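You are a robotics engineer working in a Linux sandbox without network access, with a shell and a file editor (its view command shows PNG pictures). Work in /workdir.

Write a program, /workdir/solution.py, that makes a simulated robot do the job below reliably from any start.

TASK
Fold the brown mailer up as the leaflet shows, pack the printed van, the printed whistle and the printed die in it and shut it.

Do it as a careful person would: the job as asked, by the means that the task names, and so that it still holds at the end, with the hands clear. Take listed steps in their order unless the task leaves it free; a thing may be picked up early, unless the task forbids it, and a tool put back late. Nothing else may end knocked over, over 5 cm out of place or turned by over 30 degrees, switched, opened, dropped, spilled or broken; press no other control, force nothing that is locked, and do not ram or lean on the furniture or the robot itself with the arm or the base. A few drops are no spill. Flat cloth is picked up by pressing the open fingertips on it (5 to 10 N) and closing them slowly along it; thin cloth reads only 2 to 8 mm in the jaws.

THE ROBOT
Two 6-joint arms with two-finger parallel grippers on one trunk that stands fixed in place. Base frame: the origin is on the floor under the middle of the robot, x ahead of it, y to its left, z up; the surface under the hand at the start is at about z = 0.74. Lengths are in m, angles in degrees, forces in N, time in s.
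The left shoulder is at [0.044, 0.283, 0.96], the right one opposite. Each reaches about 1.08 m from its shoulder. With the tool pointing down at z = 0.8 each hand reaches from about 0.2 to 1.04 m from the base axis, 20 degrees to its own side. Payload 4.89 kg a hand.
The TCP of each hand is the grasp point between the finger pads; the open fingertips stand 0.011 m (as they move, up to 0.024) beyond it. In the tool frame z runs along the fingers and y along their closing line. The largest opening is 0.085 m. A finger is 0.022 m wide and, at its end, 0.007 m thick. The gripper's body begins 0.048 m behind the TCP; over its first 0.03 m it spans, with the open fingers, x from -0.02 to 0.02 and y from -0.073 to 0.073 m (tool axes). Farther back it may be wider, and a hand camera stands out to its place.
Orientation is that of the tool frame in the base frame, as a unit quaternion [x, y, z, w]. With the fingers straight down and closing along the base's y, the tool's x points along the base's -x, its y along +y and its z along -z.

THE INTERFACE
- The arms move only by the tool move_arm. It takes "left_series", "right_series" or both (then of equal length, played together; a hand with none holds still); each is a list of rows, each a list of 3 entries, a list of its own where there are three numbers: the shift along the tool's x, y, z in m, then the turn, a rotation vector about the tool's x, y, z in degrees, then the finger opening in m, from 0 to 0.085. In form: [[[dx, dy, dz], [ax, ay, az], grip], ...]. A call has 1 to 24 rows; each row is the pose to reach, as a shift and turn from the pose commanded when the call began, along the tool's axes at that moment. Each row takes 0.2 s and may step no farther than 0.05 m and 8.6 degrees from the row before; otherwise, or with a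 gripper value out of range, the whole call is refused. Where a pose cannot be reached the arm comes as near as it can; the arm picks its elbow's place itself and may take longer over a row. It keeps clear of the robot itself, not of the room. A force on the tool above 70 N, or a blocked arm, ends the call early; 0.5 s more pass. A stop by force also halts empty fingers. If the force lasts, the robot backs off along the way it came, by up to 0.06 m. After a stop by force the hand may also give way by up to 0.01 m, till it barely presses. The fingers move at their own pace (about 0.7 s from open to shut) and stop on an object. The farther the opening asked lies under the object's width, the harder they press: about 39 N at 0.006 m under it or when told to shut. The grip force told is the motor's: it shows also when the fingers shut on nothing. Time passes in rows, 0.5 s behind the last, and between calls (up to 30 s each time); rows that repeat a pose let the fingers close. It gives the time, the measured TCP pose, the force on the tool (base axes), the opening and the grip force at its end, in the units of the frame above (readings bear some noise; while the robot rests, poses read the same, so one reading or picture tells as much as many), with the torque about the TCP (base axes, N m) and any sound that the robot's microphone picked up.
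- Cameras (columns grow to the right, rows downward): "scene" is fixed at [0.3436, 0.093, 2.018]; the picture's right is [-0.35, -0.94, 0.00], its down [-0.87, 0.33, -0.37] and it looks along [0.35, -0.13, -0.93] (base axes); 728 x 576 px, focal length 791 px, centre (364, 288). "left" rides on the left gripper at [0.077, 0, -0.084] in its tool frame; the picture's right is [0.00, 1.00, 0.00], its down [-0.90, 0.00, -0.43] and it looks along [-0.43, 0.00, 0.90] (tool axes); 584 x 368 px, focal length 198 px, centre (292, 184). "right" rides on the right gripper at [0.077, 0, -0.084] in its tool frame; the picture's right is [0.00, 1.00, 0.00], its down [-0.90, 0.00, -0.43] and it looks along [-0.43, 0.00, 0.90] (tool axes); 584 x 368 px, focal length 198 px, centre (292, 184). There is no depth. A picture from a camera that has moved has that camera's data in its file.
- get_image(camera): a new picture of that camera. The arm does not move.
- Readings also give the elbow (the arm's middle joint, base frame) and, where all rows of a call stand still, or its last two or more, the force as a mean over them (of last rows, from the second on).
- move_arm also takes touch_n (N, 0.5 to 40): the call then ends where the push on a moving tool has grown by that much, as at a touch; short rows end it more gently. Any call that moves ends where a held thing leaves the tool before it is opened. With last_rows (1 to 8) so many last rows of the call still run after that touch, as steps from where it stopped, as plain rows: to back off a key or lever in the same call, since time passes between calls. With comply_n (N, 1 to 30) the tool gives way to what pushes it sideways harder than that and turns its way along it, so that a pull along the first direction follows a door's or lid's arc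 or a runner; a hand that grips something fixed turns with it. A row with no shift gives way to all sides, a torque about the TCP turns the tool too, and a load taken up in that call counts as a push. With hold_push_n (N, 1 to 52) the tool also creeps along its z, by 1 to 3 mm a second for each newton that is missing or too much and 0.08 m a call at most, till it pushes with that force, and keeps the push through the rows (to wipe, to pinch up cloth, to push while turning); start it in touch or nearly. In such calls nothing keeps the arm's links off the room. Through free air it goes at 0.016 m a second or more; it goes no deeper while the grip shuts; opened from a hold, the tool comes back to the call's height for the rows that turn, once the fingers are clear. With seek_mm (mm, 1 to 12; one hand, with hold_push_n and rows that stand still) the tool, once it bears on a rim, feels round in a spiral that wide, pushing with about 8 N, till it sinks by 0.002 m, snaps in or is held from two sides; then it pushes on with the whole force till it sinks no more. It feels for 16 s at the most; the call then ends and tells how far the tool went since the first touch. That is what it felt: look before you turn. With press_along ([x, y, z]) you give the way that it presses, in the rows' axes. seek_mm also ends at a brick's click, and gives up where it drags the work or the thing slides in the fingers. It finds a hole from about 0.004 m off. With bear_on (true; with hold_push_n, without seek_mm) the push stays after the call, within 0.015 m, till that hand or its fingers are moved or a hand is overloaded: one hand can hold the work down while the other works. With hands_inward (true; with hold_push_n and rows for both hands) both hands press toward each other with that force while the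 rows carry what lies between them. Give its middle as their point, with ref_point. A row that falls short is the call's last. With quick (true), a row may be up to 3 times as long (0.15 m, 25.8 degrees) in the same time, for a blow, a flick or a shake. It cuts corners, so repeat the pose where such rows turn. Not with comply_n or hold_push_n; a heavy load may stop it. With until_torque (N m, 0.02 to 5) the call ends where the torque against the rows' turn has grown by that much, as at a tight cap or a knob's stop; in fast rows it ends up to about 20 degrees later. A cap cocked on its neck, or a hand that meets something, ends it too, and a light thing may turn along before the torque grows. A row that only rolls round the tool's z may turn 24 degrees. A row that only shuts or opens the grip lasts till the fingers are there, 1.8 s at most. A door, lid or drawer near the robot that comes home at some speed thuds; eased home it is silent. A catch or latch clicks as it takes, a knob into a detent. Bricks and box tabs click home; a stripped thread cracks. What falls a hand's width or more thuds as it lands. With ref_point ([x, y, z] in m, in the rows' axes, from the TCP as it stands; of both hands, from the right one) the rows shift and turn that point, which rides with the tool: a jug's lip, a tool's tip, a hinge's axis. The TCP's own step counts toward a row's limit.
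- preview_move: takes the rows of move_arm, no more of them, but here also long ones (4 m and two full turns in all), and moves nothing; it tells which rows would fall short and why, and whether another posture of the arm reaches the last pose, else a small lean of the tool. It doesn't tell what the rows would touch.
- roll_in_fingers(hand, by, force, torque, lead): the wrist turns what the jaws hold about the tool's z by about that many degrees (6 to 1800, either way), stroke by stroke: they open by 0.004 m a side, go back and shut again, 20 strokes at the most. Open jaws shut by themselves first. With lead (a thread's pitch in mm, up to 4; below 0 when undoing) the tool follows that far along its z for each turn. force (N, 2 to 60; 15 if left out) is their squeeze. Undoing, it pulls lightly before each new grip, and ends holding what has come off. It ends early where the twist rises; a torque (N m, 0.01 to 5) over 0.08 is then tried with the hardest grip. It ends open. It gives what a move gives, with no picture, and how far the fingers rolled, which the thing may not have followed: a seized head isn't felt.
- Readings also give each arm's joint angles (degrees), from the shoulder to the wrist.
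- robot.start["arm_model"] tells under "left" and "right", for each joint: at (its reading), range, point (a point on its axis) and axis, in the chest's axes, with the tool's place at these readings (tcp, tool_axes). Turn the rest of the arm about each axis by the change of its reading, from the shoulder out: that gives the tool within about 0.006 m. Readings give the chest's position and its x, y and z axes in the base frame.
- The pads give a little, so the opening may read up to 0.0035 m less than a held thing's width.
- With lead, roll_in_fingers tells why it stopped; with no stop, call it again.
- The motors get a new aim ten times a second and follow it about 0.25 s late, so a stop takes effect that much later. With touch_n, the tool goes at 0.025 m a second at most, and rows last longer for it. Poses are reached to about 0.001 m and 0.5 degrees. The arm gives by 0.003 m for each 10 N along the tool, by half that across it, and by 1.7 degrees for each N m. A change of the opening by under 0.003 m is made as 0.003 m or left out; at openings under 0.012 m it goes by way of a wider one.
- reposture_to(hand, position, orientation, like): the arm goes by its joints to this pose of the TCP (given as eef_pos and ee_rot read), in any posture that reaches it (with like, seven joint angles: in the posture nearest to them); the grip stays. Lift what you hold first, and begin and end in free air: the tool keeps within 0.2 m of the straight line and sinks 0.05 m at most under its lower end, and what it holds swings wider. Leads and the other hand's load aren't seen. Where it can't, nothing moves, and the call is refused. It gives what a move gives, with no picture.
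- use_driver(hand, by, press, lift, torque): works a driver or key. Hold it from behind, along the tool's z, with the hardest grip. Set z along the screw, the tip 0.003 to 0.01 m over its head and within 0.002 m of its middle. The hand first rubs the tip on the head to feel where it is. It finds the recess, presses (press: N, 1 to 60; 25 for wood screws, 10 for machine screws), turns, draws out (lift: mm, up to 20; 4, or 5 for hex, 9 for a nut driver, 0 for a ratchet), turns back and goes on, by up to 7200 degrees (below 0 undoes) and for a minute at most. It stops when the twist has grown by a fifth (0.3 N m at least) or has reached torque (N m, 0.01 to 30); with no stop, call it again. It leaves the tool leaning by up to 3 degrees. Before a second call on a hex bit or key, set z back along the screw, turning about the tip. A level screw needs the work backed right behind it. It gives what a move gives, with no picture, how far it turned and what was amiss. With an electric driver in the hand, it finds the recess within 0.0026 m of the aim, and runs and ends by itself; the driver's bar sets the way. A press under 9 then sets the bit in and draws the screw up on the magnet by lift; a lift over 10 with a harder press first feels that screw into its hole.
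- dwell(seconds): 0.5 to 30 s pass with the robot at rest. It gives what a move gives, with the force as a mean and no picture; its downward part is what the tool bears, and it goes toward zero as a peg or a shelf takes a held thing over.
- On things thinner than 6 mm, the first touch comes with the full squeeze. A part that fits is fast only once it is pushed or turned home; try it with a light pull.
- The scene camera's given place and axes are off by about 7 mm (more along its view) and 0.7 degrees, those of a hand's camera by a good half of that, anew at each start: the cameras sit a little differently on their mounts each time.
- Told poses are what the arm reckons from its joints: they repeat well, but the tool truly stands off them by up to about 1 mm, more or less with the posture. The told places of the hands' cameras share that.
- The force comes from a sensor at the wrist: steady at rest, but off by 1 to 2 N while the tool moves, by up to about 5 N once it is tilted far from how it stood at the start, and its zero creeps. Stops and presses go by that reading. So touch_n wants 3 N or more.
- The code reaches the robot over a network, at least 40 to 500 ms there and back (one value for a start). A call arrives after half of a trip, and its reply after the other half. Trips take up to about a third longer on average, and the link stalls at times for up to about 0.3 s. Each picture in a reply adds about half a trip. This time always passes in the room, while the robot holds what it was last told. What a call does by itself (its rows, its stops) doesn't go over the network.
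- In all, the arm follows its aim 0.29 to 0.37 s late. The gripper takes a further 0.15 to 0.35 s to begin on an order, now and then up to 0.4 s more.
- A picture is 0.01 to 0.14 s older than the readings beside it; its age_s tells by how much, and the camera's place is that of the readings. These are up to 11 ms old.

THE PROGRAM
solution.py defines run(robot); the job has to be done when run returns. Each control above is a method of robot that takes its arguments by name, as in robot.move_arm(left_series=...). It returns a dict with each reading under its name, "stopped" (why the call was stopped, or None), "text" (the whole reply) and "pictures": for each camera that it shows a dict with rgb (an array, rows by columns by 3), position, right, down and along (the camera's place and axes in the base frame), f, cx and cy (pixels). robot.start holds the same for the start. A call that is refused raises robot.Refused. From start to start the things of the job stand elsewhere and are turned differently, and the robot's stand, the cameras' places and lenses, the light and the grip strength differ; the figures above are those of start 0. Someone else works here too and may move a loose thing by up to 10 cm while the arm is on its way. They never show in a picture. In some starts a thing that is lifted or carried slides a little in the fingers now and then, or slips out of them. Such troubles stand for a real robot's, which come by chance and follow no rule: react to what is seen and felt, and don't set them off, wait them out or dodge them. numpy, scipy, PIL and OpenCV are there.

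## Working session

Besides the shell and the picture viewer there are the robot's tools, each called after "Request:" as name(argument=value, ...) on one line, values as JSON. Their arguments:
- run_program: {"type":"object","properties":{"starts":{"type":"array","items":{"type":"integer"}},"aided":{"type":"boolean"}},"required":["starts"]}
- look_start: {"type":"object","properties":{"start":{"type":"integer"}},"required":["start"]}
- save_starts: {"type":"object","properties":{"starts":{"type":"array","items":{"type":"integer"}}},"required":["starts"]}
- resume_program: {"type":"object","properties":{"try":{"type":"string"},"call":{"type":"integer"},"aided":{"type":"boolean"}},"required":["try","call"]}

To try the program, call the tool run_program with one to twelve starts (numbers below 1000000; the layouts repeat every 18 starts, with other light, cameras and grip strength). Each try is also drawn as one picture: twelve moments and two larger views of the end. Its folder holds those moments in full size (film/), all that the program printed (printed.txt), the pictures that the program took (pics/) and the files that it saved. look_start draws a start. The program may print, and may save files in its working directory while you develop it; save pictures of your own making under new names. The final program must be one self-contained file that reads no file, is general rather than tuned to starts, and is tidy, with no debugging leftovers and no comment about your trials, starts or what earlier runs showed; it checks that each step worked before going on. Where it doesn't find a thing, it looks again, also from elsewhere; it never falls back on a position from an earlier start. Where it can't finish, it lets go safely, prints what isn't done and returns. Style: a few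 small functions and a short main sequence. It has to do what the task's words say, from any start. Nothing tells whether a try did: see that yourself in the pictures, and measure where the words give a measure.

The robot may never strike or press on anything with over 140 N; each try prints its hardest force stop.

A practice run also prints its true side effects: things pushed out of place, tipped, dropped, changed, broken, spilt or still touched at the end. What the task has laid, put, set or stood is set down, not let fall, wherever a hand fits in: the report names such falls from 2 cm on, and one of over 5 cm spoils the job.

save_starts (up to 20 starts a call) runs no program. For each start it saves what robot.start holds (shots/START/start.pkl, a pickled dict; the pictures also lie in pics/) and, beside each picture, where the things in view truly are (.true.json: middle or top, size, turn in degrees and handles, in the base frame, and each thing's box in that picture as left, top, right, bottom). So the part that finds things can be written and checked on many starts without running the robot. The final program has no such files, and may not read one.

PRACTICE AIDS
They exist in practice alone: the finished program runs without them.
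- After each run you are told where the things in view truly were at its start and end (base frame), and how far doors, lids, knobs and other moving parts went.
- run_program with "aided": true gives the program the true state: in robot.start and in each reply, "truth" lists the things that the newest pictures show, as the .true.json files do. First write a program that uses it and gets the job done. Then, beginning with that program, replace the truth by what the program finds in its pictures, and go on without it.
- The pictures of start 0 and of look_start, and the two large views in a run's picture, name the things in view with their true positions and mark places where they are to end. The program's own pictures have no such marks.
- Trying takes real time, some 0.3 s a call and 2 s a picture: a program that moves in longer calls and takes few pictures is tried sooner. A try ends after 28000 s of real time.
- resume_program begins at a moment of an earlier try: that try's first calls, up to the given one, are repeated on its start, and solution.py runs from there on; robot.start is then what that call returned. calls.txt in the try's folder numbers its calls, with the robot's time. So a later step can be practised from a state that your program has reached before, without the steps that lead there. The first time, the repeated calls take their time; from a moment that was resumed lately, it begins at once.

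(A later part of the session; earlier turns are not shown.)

```bash
cd /workdir; cat src/4_folding.py
```

```text
# ---------------------------------------------------------------- folding

def pushing(point, normal, lean, spin):
    """Where the shut fingertips stand when their foremost edge is on the face through the point."""
    R = tool_axes(lean, spin)
    return point + normal * (1.5 + 11 * abs(normal @ R[:, 0]) + 4.5 * abs(normal @ R[:, 1]))


def wall_way(box, end, x, angle, lean, spin=0):
    """The shut fingers behind the front (end -1) or back (end 1) wall, which stands at the angle."""
    along, normal = end * Y * cos(angle) + Z * sin(angle), end * Y * sin(angle) - Z * cos(angle)
    fingers = tool_axes(lean, spin)[:, 2]
    overhang = max(0, 12 * (normal @ fingers) / max(0.3, abs(along @ fingers)))
    return box.way(pushing((x, end * 51.5, 1.5) + 45 * along, normal, lean, spin) + overhang * normal, lean, spin)


def feel_table(arms, side, spot):
    """Sets the fingertips just clear of the table."""
    spot = within_reach(side, shifted(spot, 40 * Z))
    arms.go(side, spot, shifted(spot, -28 * Z))
    arms.touch(side, 20)
    arms.go(side, shifted(arms.aim[side], 3 * Z), shifted(arms.aim[side], 0.2 * Z), rest=2)


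def press_edge(arms, side, outward, radius, force):
    """Presses the fingers' side on a flap's edge, so that it follows them up.

    Returns the way round the crease at that radius, by angle and by how much nearer to the crease and lower it runs.
    """
    if not arms.press(side, -outward, force, arms.force(side), 28):
        raise Failed("the flap's edge was not felt")
    start = arms.aim[side]
    return lambda angle, nearer=0, lower=0: shifted(
        start, ((radius - nearer) * cos(angle) - radius) * outward + ((radius - nearer) * sin(angle) - lower) * Z)


def let_go(arms, side, *ways):
    arms.go(side, shifted(arms.aim[side], 8 * Z), shifted(arms.aim[side], 22 * Z), *ways)


def raise_lid(arms, box):
    """Lifts the lid by the tuck flap's edge, takes it again from lower down and slides down its back."""
    feel_table(arms, 1, box.way((30, 276, 0), spin=170))
    level = arms.aim[1][2] - 11 * sin(-arms.aim[1][4])
    arc = press_edge(arms, 1, box.R @ Y, 151, 8)
    arms.go(1, *[arc(a, a / 40) for a in (1, 2, 4, 7, *range(10, 35, 3))], rest=1)
    show(arms, 1, "raised", "scene")  #dev
    if arms.force(1) @ box.R @ Y < 3:
        raise Failed("the lid slipped off the fingers")
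    arms.go(1, arc(28), arc(21, -3), arc(12, -8), arc(3, -8), arc(3, -2), rest=1)
    arms.go(1, *[arc(a, 1, 16) for a in range(10, 91, 4)], box.way((30, 70, 125), spin=170), box.way((30, 45, 105), spin=170))
    show(arms, 1, "up", "scene")  #dev
    arms.go(1, *[box.way((30, y, z), spin=170) for y, z in ((90, 45), (126, 15), (126, level))], step=12, rest=2)
    show(arms, 1, "root", "scene")  #dev


def fold_back_wall(arms, box):
    def behind(angle, lean, spin):
        return wall_way(box, 1, 30, angle, lean, spin)

    arms.move({-1: [box.way((-100, -60, 110), (-20, -40)), *[box.way((15, -28, z), (-20, -52)) for z in (60, 20)]],
               1: [box.way((60, 200, 80), spin=90)]})
    arms.hold(-1, 22)
    show(arms, -1, "hold")  #dev
    raise_lid(arms, box)
    arc = press_edge(arms, 1, box.R @ Y, 59, 10)
    arms.go(1, *[arc(a, min(a / 25, 2), max(0, a - 45) / 3) for a in (2, 4, 7, *range(10, 91, 4))], rest=1)
    show(arms, 1, "90", "scene")  #dev
    arms.go(1, *[behind(a, (np.interp(a, [90, 120], [0, 10]), 0), 170) for a in np.linspace(100, 180, 18)], rest=2)
    show(arms, 1, "top", "scene")  #dev
    arms.go(1, *[behind(a, (10, np.interp(a, [70, 110, 150], [30, 20, 0])), 165) for a in np.linspace(180, 70, 18)],
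            box.way((100, 140, 60), (25, 20), 150), box.way((220, 100, 150), (10, 0), 120))
    let_go(arms, -1, box.way((-60, -60, 120), (-20, -10)))


def fold_front_wall(arms, box):
    def behind(angle):
        return wall_way(box, -1, 25, angle, (20, np.interp(angle, [90, 160], [-45, -30])))

    arms.move({-1: [box.way(tip, (-26, -8)) for tip in ((-60, 0, 120), (0, 20, 70), (0, 20, 15))],
               1: [box.way((30, -150, z), (20, -45)) for z in (60, -20)]})
    arms.hold(-1, 20)
    show(arms, -1, "hold")  #dev
    arms.go(1, *map(behind, np.linspace(-15, 177, 37)), rest=2)
    show(arms, 1, "top", "scene")  #dev
    arms.go(1, *map(behind, np.linspace(177, 65, 18)), box.way((100, -120, 100), (10, -20)))
    let_go(arms, -1, box.way((0, 0, 70), (-26, -8)), box.way((-100, -20, 130), (-10, -10)))


def hold_floor(arms, box, spot=(-10, -7), spin=-45, force=18):
    """The hand across from box.side stands on the mailer's floor."""
    arms.go(-box.side, *[box.way((*spot, z), (-14, 0), spin) for z in (130, 15)])
    arms.hold(-box.side, force)
    show(arms, -box.side, "hold")  #dev


def leave_floor(arms, box):
    let_go(arms, -box.side, shifted(arms.aim[-box.side], 105 * Z), box.way((-150, -60, 170), (-10, -10)))


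def ear_way(box, end, angle):
    """The shut fingers low behind an ear that stands at the angle to its wall."""
    along, normal = np.array([cos(angle), -end * sin(angle), 0]), np.array([sin(angle), end * cos(angle), 0])
    poses = {1: [(40, 15, 90), (40, 10, 90), (35, 0, 90), (25, -12, 70), (20, -25, 30), (12, -28, 0)],
             -1: [(10, -20, 0), (15, -20, 0), (22, -15, 0), (25, -5, 0), (20, 5, 0), (10, 12, 0)]}[end]
    *lean, spin = (np.interp(angle, [-60, 0, 45, 90, 130, 175], values) for values in zip(*poses))
    point = (80, end * 53, 15) + along * np.interp(angle, [20, 60], [39, 34])
    return box.way(pushing(point, normal, lean, spin), lean, spin)


def fold_ear(arms, box, end):
    side, first, spin = box.side, ear_way(box, end, -60), 45 + 45 * end
    hold_floor(arms, box, (-20, -5), -60, 15)
    arms.go(side, box.way((175, end * 70, 80), (30, 0), spin), shifted(first, box.R @ (22, end * 30, 30)), first, step=25)
    arms.go(side, *[ear_way(box, end, a) for a in np.linspace(-50, 172, 24)], rest=2)
    show(arms, side, "top", "scene")  #dev
    arms.go(side, *[ear_way(box, end, a) for a in np.linspace(172, 60, 12)], box.way((140, end * 20, 50), (30, 0), spin),
            box.way((180, -40, 150), (10, -10)))
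    leave_floor(arms, box)


def square_walls(arms, box):
    """Folding the ears pushes the walls outward; this stands them up again."""
    hold_floor(arms, box)
    angles = (50, 60, 70, 80, 90, 94, 94, 94, 70, 50)
    back = [box.way((190, 120, 110), (20, 15)), box.way((60, 125, 50), (15, 28))]
    front = box.way((150, -100, 110), (15, -10))
    arms.go(box.side, *back, *[wall_way(box, 1, 45, a, (15, 28)) for a in angles], *back[::-1])
    arms.go(box.side, front, *[wall_way(box, -1, 45, a, (15, -20)) for a in angles], front)
    leave_floor(arms, box)


def raise_side_flap(arms, box):
    """Lifts the side flap by its edge, then pushes it up from behind till the outer wall stands."""
    def behind(angle):
        radius = np.interp(angle, [10, 35, 100], [119, 110, 104])
        tip = 92.3 + radius * cos(angle), -10, max(6, radius * sin(angle) - 14)
        return box.way(tip, (np.interp(angle, [10, 60], [15, 25]), 0), 90)

    side = box.side
    hold_floor(arms, box)
    feel_table(arms, side, box.way((220, -22, 0), spin=90))
    arc = press_edge(arms, side, box.R @ X, 60, 8)
    arms.go(side, *[arc(a, a / 30) for a in (2, 5, *range(10, 51, 5))], rest=1)
    show(arms, side, "raised", "scene")  #dev
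    arms.go(side, arc(40), arc(30, -4), arc(20, -10), box.way((220, -10, 12), (15, 0), 90))
    arms.go(side, *map(behind, range(10, 111, 5)), rest=1)
    arms.go(side, *map(behind, range(100, 49, -10)), box.way((185, -10, 75), (25, 0), 90), box.way((190, -40, 150), (15, -10)))
    leave_floor(arms, box)


def on_inner_wall(box, angle):
    """The shut fingers on the inner wall, folded down by the angle. They rise at the end to ease its tab over the floor."""
    along, normal = -X * cos(angle) - Z * sin(angle), Z * cos(angle) - X * sin(angle)
    point = (76.8, -12, 61.5) + along * np.interp(angle, [20, 55, 65, 90], [42, 47, 47, 38])
    return box.way(pushing(point, normal, (-20, 0), -90), (-20, 0), -90)


def astride_top(box, x, z, gap):
    """The leaning fingers astride the side wall's top, with the upper fingertip at x, z."""
    return box.way((x + gap / 2 * cos(50), -6, z - gap / 2 * sin(50)), (50, 0), 0, gap)


def seat_tab(arms, box, force, zero):
    """One hand works the inner wall up against the ears; the other then presses the wall's top down."""
    side, outward = box.side, box.R @ X
    arms.go(side, astride_top(box, 70, 58, 25), step=4, rest=1)
    arms.press(-side, outward, force, zero[-side], 30)
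    arms.shift(-side, 6 * Z, step=3, rest=2)
    arms.press(-side, outward, force, zero[-side])
    show(arms, -side, "worked", "scene")  #dev
    arms.shift(-side, -6 * Z, step=3, rest=1)
    arms.press(-side, outward, 8, zero[-side])
    arms.press(side, -Z, 26, zero[side])
    show(arms, side, "pressed", "scene"); show(arms, -side, "pressed")  #dev


def fold_side(arms, box):
    """One hand stands the side wall up and folds its top, then the other leaves the floor and sweeps the inner wall in."""
    side, clicks = box.side, arms.clicks
    hold_floor(arms, box)
    arms.go(side, box.way((200, -10, 110), (30, 0)), astride_top(box, 165, 62, 32), rest=2)
    zero = {side: arms.force(side)}
    over = (128, 62, 32), (100, 73, 32), (78, 75, 32), (67, 66, 32), (70, 58, 27), (72, 55, 22)
    arms.go(side, *[astride_top(box, *spot) for spot in over], step=15, rest=1)
    show(arms, side, "over", "scene")  #dev
    let_go(arms, -side, shifted(arms.aim[-side], 85 * Z), on_inner_wall(box, -10))
    zero[-side] = arms.force(-side)
    arms.go(-side, *[on_inner_wall(box, a) for a in range(0, 91, 5)], rest=1)
    show(arms, side, "rolled", "scene"); show(arms, -side, "rolled")  #dev
    for force in (13, 14, 16, 18, 18):
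        home = arms.clicks > clicks
        seat_tab(arms, box, force, zero)
        if home:
            break
    arms.go(side, astride_top(box, 72, 55, 25), step=4)
    arms.go(-side, *[on_inner_wall(box, a) for a in range(80, -31, -20)], box.way((-150, -60, 170), (-10, -10)))
    arms.go(side, astride_top(box, 70, 72, 40), astride_top(box, 110, 90, 32), box.way((170, -30, 130), (20, -10)))


# ---------------------------------------------------------------- the lid

def wing_way(box, angle):
    """The shut fingers behind a wing that stands at the angle to the upright lid."""
    along, normal = np.array([cos(angle), -sin(angle), 0]), np.array([sin(angle), cos(angle), 0])
    leans = [(45, 10), (45, 8), (48, 0), (48, -15), (40, -30), (28, -40)]
    lean = [np.interp(angle, [-30, 0, 45, 90, 130, 180], values) for values in zip(*leans)]
    return box.way(pushing((72, 54, 118) + 36 * along, normal, lean, 0), lean)


def fold_wing(arms, box):
    """One hand holds the lid from above while the other folds the wing."""
    def over_lid(y, z, gap):
        return box.way((0, y, z), spin=-90, gap=gap)

    side, first = box.side, wing_way(box, -30)
    arms.go(-side, box.way((-100, 0, 235), spin=-45, gap=60), over_lid(66, 235, 60), over_lid(66, 190, 60),
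            over_lid(54, 190, 40), over_lid(54, 146, 30), step=25)
    arms.go(-side, over_lid(54, 146, 0), rest=4)
    show(arms, -side, "pinched")  #dev
    arms.go(side, box.way((170, 40, 130), (35, 0)), shifted(first, box.R @ (40, 5, 0)), first)
    arms.go(side, *[wing_way(box, a) for a in np.linspace(-20, 177, 21)], rest=2)
    show(arms, side, "top", "scene")  #dev
    arms.go(side, *[wing_way(box, a) for a in np.linspace(177, 65, 12)], box.way((170, -40, 150), (20, -10)))
    arms.go(-side, over_lid(54, 146, 30), over_lid(54, 235, 30), box.way((-170, -30, 235), (-10, -10)))


def lid_corner(lid):
    """Where the tuck flap joins the lid, when that is folded by the angle."""
    return np.array([0, 51.5 - 99.6 * sin(lid), 59.5 + 99.6 * cos(lid)])


def tuck_point(lid, tuck, distance):
    return lid_corner(lid) + distance * np.array([0, -sin(lid + tuck), cos(lid + tuck)])


def outer_face(lid, tuck, distance):
    return tuck_point(lid, tuck, distance) + 1.5 * np.array([0, cos(lid + tuck), sin(lid + tuck)])


def hold_wall(arms, box):
    """The left hand stands on the left wall, with its fingers apart so that the mailer cannot turn."""
    arms.go(-1, *[box.way((-86, 0, z), (-22, 0), -90, 62) for z in (130, 75)])
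    arms.hold(-1, 20)
    show(arms, -1, "hold")  #dev


def fold_tuck(arms, box):
    def on_tuck(lid, tuck, distance=12, gap=0):
        return box.way(tuck_point(lid, tuck, distance), (0, -lid - tuck), 90, gap)

    hold_wall(arms, box)
    arms.go(1, box.way((100, 0, 235), spin=45, gap=50), box.way((0, 54, 235), spin=90, gap=50), on_tuck(0, 0, 30, 50),
            on_tuck(0, 0, gap=20), step=25)
    arms.go(1, on_tuck(0, 0), rest=4)
    show(arms, 1, "pinched"); show(arms, -1, "holding")  #dev
    if arms.force(-1)[2] < 10:
        raise Failed("the left hand has lost its hold")
    arms.go(1, *[on_tuck(-0.3 * a, a) for a in range(10, 121, 10)], rest=2)
    show(arms, 1, "bent", "scene"); show(arms, -1, "holding")  #dev
    arms.go(1, *[on_tuck(5 - 0.3 * a, a) for a in range(110, 59, -10)], on_tuck(-13, 60, gap=30), on_tuck(-13, 60, 75, 30),
            box.way((170, -30, 235), (10, -10), 30))
    let_go(arms, -1)


def shut_lid(arms, box):
    """Brings the lid down, bending the tuck flap in between two fingertips, and presses it home with one of them."""
    def behind_lid(lid):
        return box.way(lid_corner(lid) + (0, -20, 4), (0, 25), 90, 50)

    def on_lid(lid, lean, gap):
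        return box.way(outer_face(lid, 0, -28) + gap / 2 * np.array([0, -cos(lean), sin(lean)]), (0, lean), 90, gap)

    def over_corner(lid, tuck, distance=28):
        _, y, z = outer_face(lid, 0, -28) - outer_face(lid, tuck, distance)
        return on_lid(lid, -np.degrees(np.arctan2(z, y)), np.hypot(y, z))

    hold_wall(arms, box)
    arms.go(1, box.way((120, -20, 240), (0, -10), 60, 50), box.way((0, 20, 240), (0, -20), 90, 50),
            box.way((0, 68, 205), (0, 15), 90, 50), *map(behind_lid, (-17, 0, 15)), over_corner(35, 68), rest=2)
    show(arms, 1, "35", "scene"); show(arms, -1, "holding")  #dev
    arms.go(1, over_corner(45, 80), over_corner(50, 105), over_corner(53, 125), step=15, rest=3)
    show(arms, 1, "53", "scene"); show(arms, -1, "holding")  #dev
    arms.go(1, over_corner(60, 125), over_corner(66, 123), over_corner(72, 118, 24), step=15, rest=2)
    show(arms, 1, "72", "scene")  #dev
    arms.go(1, on_lid(73, -15, 42), on_lid(76, -5, 55), on_lid(92, -5, 55), step=5, rest=3)
    show(arms, 1, "home", "scene"); show(arms, -1, "holding")  #dev
    arms.go(1, on_lid(55, -5, 55), box.way((150, -60, 170), (10, -10)))
    let_go(arms, -1)
```

```bash
cd /workdir; cat src/5_main.py src/9_dev.py
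```

```text
# ---------------------------------------------------------------- the job

def each_side(name, angle):
    return {(name, side): angle for side in HANDS}


def side_wall(side):
    return {("outer", side): 90, ("top", side): 90, ("inner", side): 90, "front": 88, "back": 88}


# Each step of the leaflet: its name, what does it, on which side, and the angles at which it leaves the creases.
# The first of these creases is the one that tells whether the step worked.
FOLDING = [
    ("raising the back wall", fold_back_wall, 1, {"back": 85, "lid": -4, "tuck": 5, **each_side("back ear", -35)}),
    ("raising the front wall", fold_front_wall, 1, {"front": 84, **each_side("front ear", -35)}),
    ("folding the right back ear", partial(fold_ear, end=1), 1, {("back ear", 1): 90, "back": 80}),
    ("folding the right front ear", partial(fold_ear, end=-1), 1, {("front ear", 1): 90, "front": 76}),
    ("folding the left back ear", partial(fold_ear, end=1), -1, {("back ear", -1): 90, "back": 70}),
    ("folding the left front ear", partial(fold_ear, end=-1), -1, {("front ear", -1): 90}),
    ("squaring the walls", square_walls, 1, {"front": 85, "back": 83, "lid": -8}),
    ("raising the right wall", raise_side_flap, 1, {("outer", 1): 44, ("inner", 1): 20}),
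    ("rolling the right wall over", fold_side, 1, side_wall(1)),
    ("raising the left wall", raise_side_flap, -1, {("outer", -1): 44, ("inner", -1): 20}),
    ("rolling the left wall over", fold_side, -1, side_wall(-1)),
]
SHUTTING = [
    ("folding the right wing", fold_wing, 1, {("wing", 1): 92, "lid": 0}),
    ("folding the left wing", fold_wing, -1, {("wing", -1): 92, "lid": 0}),
    ("folding the tuck flap", fold_tuck, 1, {"tuck": 60, "lid": -7}),
    ("shutting the lid", shut_lid, 1, {"lid": 90, "tuck": 89}),
]


def attempt(arms, name, step, box):
    """Whether the step ran through without trouble."""
    try:
        step(arms, box)
        return True
    except Failed as trouble:
        log("TROUBLE", arms.n, trouble)  #dev
        print(f"Trouble in {name}: {trouble}")
        arms.withdraw()
        return False


def work_through(arms, box, folds, steps):
    """Does each step, and again until the pictures show its crease as it should be and any tab has clicked."""
    for name, step, side, result in steps:
        before, folds, clicks, crease = folds, {**folds, **result}, arms.clicks, next(iter(result))
        halfway = {key: (before.get(key, 0) + angle) / 2 for key, angle in folds.items()}
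        for repeats in range(4):
            log("==", name)  #dev
            trusted = attempt(arms, name, step, box.seen_from(side)) or repeats > 0
            box, seen, _ = inspect(arms, box, [folds, halfway, before])
            latched = step is not fold_side or arms.clicks > clicks
            if trusted and latched and abs(seen.get(crease, 0) - folds[crease]) < 20:
                break
        else:
            raise Failed(f"{name} did not work")
    return box, folds


def pack(arms, box, folds):
    """Puts the items in one by one, until the pictures show them all inside."""
    for _ in range(9):
        box, _, views = inspect(arms, box, [folds])
        name = next((name for name in ITEMS if not lies_inside(views, box, name)), None)
        if name is None:
            return box
        put(arms, name, look_for(arms, name, box, views), lambda side, offset: route_into(arms, box, name, side, offset))
    raise Failed(f"the {name} could not be packed")


def run(robot):
    arms = Arms(robot)
    to_do = ["folding the mailer up", "packing it", "shutting it"]
    try:
        box, folds = work_through(arms, bring_to_edge(arms), {}, FOLDING)
        to_do.pop(0)
        box = pack(arms, box, folds)
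        to_do.pop(0)
        work_through(arms, box, folds, SHUTTING)
        log("DONE")  #dev
    except Failed as trouble:
        log("FAILED", arms.n, trouble); arms.views("scene", "left", "right")  #dev
        arms.withdraw()
        print(f"Not done: {', '.join(to_do)} ({trouble}).")

np.set_printoptions(suppress=True, linewidth=220)
def log(*a):
    with open("log.txt", "a") as f: print(*a, file=f)
def text(arms):
    with open("texts.txt", "a") as f: print(arms.n, arms.reply["text"], file=f)
    if "heard" in arms.reply["text"]: log("   ", arms.n, [l for l in arms.reply["text"].split("\n") if "heard" in l])
def note(arms, r):
    for t in r.get("truth", []) or []: arms.T[t["name"].replace("brown mailer ", "")] = dict(t, n=arms.n)
def _views(self, *cameras):
    out = []
    for c in cameras:
        r = self.listen(self.robot.get_image(camera=c)); self.n += 1; note(self, r); ("heard" in r["text"]) and log("    heard in picture", self.n); out.append(View(c, r["pictures"][c], self.errors[c]))
    return out
Arms.views = _views
def truth(arms, name):
    m = arms.T.get("printed " + name); return m and f"true {-m['centre'][1] * 1000:.0f} {m['centre'][0] * 1000:.0f} {m['centre'][2] * 1000 - 740:.0f} {wrap(m['yaw'], 180):.0f} tilt {m['tilt']}"
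def state(arms, n):
    m = arms.T.get("brown mailer")
    if not m: return ""
    return " ".join("".join(w[0] for w in k.split()) + f"={t['now']:.0f}" + ("" if t["n"] > n else "?") for k, t in sorted(arms.T.items()) if "now" in t and abs(t["now"]) > 0.5) + \
        f" | {-m['centre'][1] * 1000:.0f} {m['centre'][0] * 1000:.0f} {wrap(m['yaw'] + 90):.0f} tilt {m['tilt']}" + ("" if m["n"] > n else "?")
def short(k): return k[0] if isinstance(k, str) else "rl"[k[1] < 0] + "".join(w[0] for w in k[0].split())
def report(arms, tag, box, folds, match, views=()):
    log(f"[{arms.n}] t={arms.reply['clock']} SEEN {box.origin[:2].round(1)} {box.turn:.1f} m={match:.2f}", " ".join(f"{short(k)}={v:.0f}" for k, v in folds.items()))
    if arms.T: log("     true", state(arms, arms.n - 3))
def show(arms, side, tag, *cams):
    m = arms.measured(side, arms.aim[side][6])
    log(f"[{arms.n}] {tag} {HANDS[side][0]} {np.round(m[:5])} e={np.round(m[:3] - arms.aim[side][:3], 1)} F={np.round(arms.force(side))} w={arms.gap(side):.1f}", (arms.reply["stopped"] or "")[:40])
    if cams and arms.T and PEEK:
        n = arms.n; arms.views(*cams); log("     ", state(arms, n))
PEEK = True
```

```bash
cd /workdir; ls runs | tail -8; ls runs/061_1018; grep -n -A60 "rolling the left" runs/061_1018/log.txt | tail -60 | cut -c1-200
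```

```text
059_start111
059_start112
059_start114
060_start111
061_start1016
061_start1018
061_start1019
061_start1020ls: cannot access 'runs/061_1018': No such file or directory
grep: runs/061_1018/log.txt: No such file or directory
```

```bash
cd /workdir; grep -n -A22 "folding the right front ear" runs/061_1020/log.txt | cut -c1-220; cat runs/061_1020/printed.txt | head
```

```text
grep: runs/061_1020/log.txt: No such file or directory
cat: runs/061_1020/printed.txt: No such file or directory
```

```bash
cd /workdir; ls runs/061_start1018; grep -A70 "rolling the left" runs/061_start1018/log.txt | tail -58 | cut -c1-200
```

```text
calls.txt
film
film.png
log.txt
pics
printed.txt
solution.py
texts.txt
   resumed after stopped in row 3 (left hand): the held thing left the tool; 
   fits [0.89, 0.88, 0.87, 0.88, 0.7, 0.7, 0.88] [643, 636, 589, 633, 336, 324, 645]
[297] t=576.6 SEEN [ 23.9 698.1] 1.6 m=1.00 b=90 l=-7 t=1 rbe=84 lbe=78 f=87 rfe=82 lfe=78 ro=98 ri=87 rt=99 lo=91 li=90 lt=86
   fits [0.89, 0.89, 0.89] [649, 639, 653]
[301] t=582.5 SEEN [ 23.7 698.2] 1.6 m=1.00 b=90 l=-7 t=1 rbe=84 lbe=78 f=88 rfe=83 lfe=79 ro=98 ri=88 rt=99 lo=91 li=90 lt=82
   inside? van []
   seen van [307. 954.   0.] -52
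   over van 110 (array([309.4, 955.7,   0. ]), -51, 1.8) None
   over van 45 (array([309.7, 955.5,   0. ]), -51, 1.4) None
[310] gripped r [308. 953.   8.  -0. -12.] e=[ 0.8 -0.1  0.4] F=[ 0. -0.  1.] w=23.5 
[312] carried r [ 45. 711.  25.   0. -14.] e=[-0.2  0.3  0.5] F=[ 0. -1.  1.] w=22.8 
[313] down r [ 45. 712.  12.   0. -14.] e=[0. 0. 0.] F=[ 1. -0.  1.] w=22.1 stopped in row 1 (right hand): the force
   fits [0.89, 0.91, 0.91] [635, 651, 654]
[319] t=612.8 SEEN [ 23.5 697.9] 1.6 m=1.00 b=90 l=-8 t=1 rbe=84 lbe=78 f=88 rfe=82 lfe=79 ro=90 ri=86 rt=100 lo=91 li=90 lt=82
   inside? van [[22.0, 15.0], [23.0, 15.0], [21.0, 16.0]]
   inside? whistle []
   seen whistle [ 422. 1039.    0.] 6
   over whistle 110 (array([ 425., 1042.,    0.]), 7, 1.6) None
   over whistle 45 (array([ 425.2, 1041.6,    0. ]), 7, 1.6) None
[328] gripped r [ 424. 1046.   16.  -16.  -18.] e=[-1.1  1.3  4.2] F=[-1. -3.  6.] w=9.2 
    330 ['heard: thud']
   fits [0.91, 0.91, 0.91] [630, 633, 662]
[333] t=634.5 SEEN [ 23.4 697.8] 1.6 m=1.00 b=90 l=-8 t=1 rbe=84 lbe=78 f=88 rfe=82 lfe=79 ro=90 ri=89 rt=98 lo=91 li=90 lt=81
   inside? van [[22.0, 15.0], [23.0, 14.0], [21.0, 16.0]]
   inside? whistle []
   seen whistle [311. 730.   0.] 3
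   over whistle 110 (array([312.4, 731.9,   0. ]), 4, 3.0) None
   over whistle 45 (array([312.8, 731.2,   0. ]), 4, 2.1) None
[342] gripped r [312. 740.   6.   0. -12.] e=[-0.2  0.2  0.8] F=[-0. -0.  0.] w=21.8 
[343] carried r [  1. 718.  25.   1. -14.] e=[-0.1 -1.6  1.3] F=[-0.  1.  2.] w=21.8 
[344] down r [  1. 718.   9.   1. -14.] e=[0. 0. 0.] F=[-1. -1.  2.] w=21.8 stopped in row 1 (right hand): the force
   fits [0.91, 0.91, 0.91] [655, 645, 651]
[350] t=662.2 SEEN [ 23.6 697.7] 1.6 m=1.00 b=90 l=-8 t=1 rbe=84 lbe=78 f=88 rfe=82 lfe=79 ro=90 ri=89 rt=97 lo=91 li=90 lt=86
   inside? van [[22.0, 15.0], [24.0, 14.0], [21.0, 15.0]]
   inside? whistle [[-22.0, 12.0], [-22.0, 11.0], [-19.0, 11.0]]
   inside? die []
   seen die [-201. 1006.    0.] -4
   over die 110 (array([-201.1, 1005.9,    0. ]), -5, 0.7) None
   over die 45 (array([-200.7, 1006.3,    0. ]), -6, 1.5) None
[359] gripped l [-201. 1006.    5.    0.  -15.] e=[-0.6  0.3 -0.5] F=[ 1. -0.  1.] w=20.1 
[360] carried l [ 32. 670.  24.  -0.   0.] e=[-0.3  0.  -0.2] F=[1. 1. 1.] w=20.1 
[361] down l [ 32. 671.  10.  -0.   0.] e=[0. 0. 0.] F=[1. 0. 1.] w=20.1 stopped in row 1 (left hand): the force 
   fits [0.9, 0.87, 0.88] [646, 620, 626]
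[367] t=691.3 SEEN [ 23.6 697.7] 1.6 m=1.00 b=90 l=-8 t=1 rbe=84 lbe=78 f=88 rfe=83 lfe=79 ro=90 ri=89 rt=97 lo=91 li=90 lt=85
   inside? van [[21.0, 15.0], [24.0, 16.0], [20.0, 15.0]]
   inside? whistle [[-22.0, 12.0], [-22.0, 11.0], [-20.0, 14.0]]
   inside? die [[6.0, -29.0]]
== folding the right wing
[369] pinched l [ 23. 751. 146.  -0.  -0.] e=[ 0.5 -0.9 -0.1] F=[1. 1. 0.] w=2.7 
[371] top r [ 59. 740. 119.  29. -39.] e=[-0.1 -0.8  0.5] F=[ 5. -2.  3.] w=0.0 
   fits [0.9, 0.89, 0.9, 0.89, 0.84, 0.84, 0.9] [673, 666, 651, 625, 530, 516, 676]
[377] t=720.5 SEEN [ 23.  700.6] 1.4 m=1.00 b=90 l=0 t=-0 rbe=83 lbe=78 f=87 rfe=82 lfe=78 ro=98 ri=87 rt=99 lo=91 li=90 lt=82 rw=93
== folding the left wing
[379] pinched r [ 22. 754. 146.   0.   0.] e=[-0.1 -0.2  0.5] F=[0. 0. 1.] w=2.7 
[381] top l [-14. 740. 119. -28. -40.] e=[ 0.3 -1.3  0.6] F=[ 1. -3.  1.] w=0.0 
   fits [0.9, 0.9, 0.9, 0.9, 0.82, 0.82, 0.9] [676, 674, 652, 648, 516, 517, 678]
[387] t=752.4 SEEN [ 23.1 704.9] 1.3 m=1.00 b=91 l=-0 t=0 rbe=84 lbe=82 f=87 rfe=83 lfe=78 ro=98 ri=87 rt=99 lo=90 li=90 lt=88 rw=94 lw=94
== folding the tuck flap
```

```bash
cd /workdir; grep -A22 "folding the right front ear" runs/061_start1020/log.txt | cut -c1-220; cat runs/061_start1020/printed.txt | head
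```

```text
== folding the right front ear
[129] hold l [  3. 643.   5. -14.   0.] e=[ 0.1 -0.2  6.8] F=[-2. -4. 14.] w=0.0 
[132] top r [ 72. 611.  15.  11.  12.] e=[ 0.9 -0.7  0.1] F=[1. 0. 1.] w=0.0 
   fits [0.89, 0.9, 0.89, 0.89, 0.89, 0.84, 0.9] [631, 632, 609, 613, 623, 543, 628]
[138] t=306.6 SEEN [ 23.3 648.5] -0.3 m=1.00 b=80 l=-3 t=-1 rbe=94 lbe=-42 f=76 rfe=90 lfe=-37
== folding the left back ear
[142] hold r [ 44. 643.   4.  14.  -0.] e=[ 0.2 -0.1  5.7] F=[ 2. -3. 13.] w=0.0 
[145] top l [-24. 686.  16. -13. -28.] e=[ 0.6 -0.3  0.5] F=[-0.  0. -0.] w=0.0 
   fits [0.87, 0.87, 0.88, 0.87, 0.82, 0.82, 0.87] [590, 588, 571, 567, 490, 487, 588]
[152] t=351.2 SEEN [ 23.1 648.5] -0.3 m=1.00 b=72 l=-4 t=-0 rbe=94 lbe=94 f=76 rfe=90 lfe=-37
== folding the left front ear
[158] hold r [ 43. 643.   4.  14.  -0.] e=[ 0.  -0.1  7. ] F=[ 1. -4. 16.] w=0.0 
[161] top l [-26. 612.  16. -10.  11.] e=[-0.5 -0.6  0.5] F=[-0.  1.  0.] w=0.0 
   fits [0.85, 0.85, 0.86, 0.86, 0.85, 0.86, 0.85] [548, 550, 550, 545, 562, 568, 551]
[167] t=389.2 SEEN [ 23.1 648.9] -0.2 m=1.00 b=72 l=-4 t=-0 rbe=94 lbe=94 f=77 rfe=91 lfe=-0
== folding the left front ear
[171] hold r [ 43. 644.   4.  14.  -0.] e=[-0.1  0.1  5.4] F=[ 2. -3. 13.] w=0.0 
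[174] top l [-25. 613.  16. -11.  12.] e=[-0.1 -0.3  0.7] F=[-1.  1. -0.] w=0.0 
   fits [0.86, 0.86, 0.87, 0.86, 0.86, 0.85, 0.87] [560, 557, 549, 545, 555, 541, 561]
[180] t=423.6 SEEN [ 23.1 649. ] -0.2 m=1.00 b=72 l=-4 t=-0 rbe=95 lbe=94 f=76 rfe=89 lfe=94
== squaring the walls
[184] hold l [ 13. 642.   4. -14.   0.] e=[ 0.  -0.   7.7] F=[-2. -3. 16.] w=0.0 
   fits [0.9, 0.9, 0.9, 0.9, 0.85, 0.9, 0.9] [617, 617, 601, 599, 535, 604, 618]
```

```bash
cd /workdir; grep -A14 -E "^(32[3-9]|330) " runs/061_start1018/texts.txt | grep -vE "^left_|chest|joint|elbow" | cut -c1-260 | head -80; ls runs/061_start1018/pics | sed -n '80,110p'
```

```text
323 clock: 622.7
right_eef_pos: [1.0405, -0.4176, 0.8183]
right_ee_rot: [-0.055, 0.972, -0.148, 0.172]
right_wrist_force: [-1.6, 1.0, 0.8]
right_ft_torque: [-0.07, -0.19, 0.02]
right_grip_width: 0.0517
right_gripper_force: 0.1
--
325 clock: 623.6
right_eef_pos: [1.0382, -0.4181, 0.7976]
right_ee_rot: [-0.064, 0.974, -0.15, 0.157]
right_wrist_force: [-1.4, 1.1, 0.9]
right_ft_torque: [-0.11, -0.14, 0.01]
right_grip_width: 0.052
right_gripper_force: 0.0
--
326 clock: 625.2
right_eef_pos: [1.0386, -0.4177, 0.7739]
right_ee_rot: [-0.065, 0.975, -0.15, 0.151]
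right_wrist_force: [-1.0, 1.1, 0.9]
right_ft_torque: [-0.08, -0.11, 0.0]
right_grip_width: 0.052
right_gripper_force: 0.2
--
327 clock: 626.6
right_eef_pos: [1.0376, -0.417, 0.7725]
right_ee_rot: [-0.065, 0.975, -0.15, 0.151]
right_wrist_force: [-1.1, 0.6, 1.2]
right_ft_torque: [-0.04, -0.12, 0.03]
right_grip_width: 0.0326
right_gripper_force: 0.0
--
328 clock: 628.7
right_eef_pos: [1.0384, -0.4169, 0.7783]
right_ee_rot: [-0.065, 0.975, -0.152, 0.15]
right_wrist_force: [-3.0, 0.8, 5.9]
right_mean force: [-3.1, 0.76, 5.83]
right_ft_torque: [-0.12, -0.26, 0.05]
--
329 clock: 630.8
right_eef_pos: [1.0085, -0.3925, 0.9919]
right_ee_rot: [-0.063, 0.97, -0.152, 0.179]
right_wrist_force: [-1.9, 0.8, 0.5]
right_ft_torque: [-0.09, -0.23, 0.04]
right_grip_width: 0.0092
right_gripper_force: 6.7
--
330 clock: 634.5
right_eef_pos: [0.6088, -0.221, 0.9337]
right_ee_rot: [-0.017, 0.992, 0.089, 0.084]
right_wrist_force: [0.9, -1.1, 1.7]
right_ft_torque: [0.12, 0.16, 0.03]
right_grip_width: 0.0
right_gripper_force: 19.2
203_scene.png
204_left.json
204_left.png
205_right.json
205_right.png
259_scene.json
259_scene.png
260_left.json
260_left.png
261_right.json
261_right.png
282_scene.json
282_scene.png
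283_left.json
283_left.png
284_right.json
284_right.png
335_scene.json
335_scene.png
336_left.json
336_left.png
337_right.json
337_right.png
339_scene.json
339_scene.png
340_left.json
340_left.png
341_right.json
341_right.png
344_right.json
344_right.png
```

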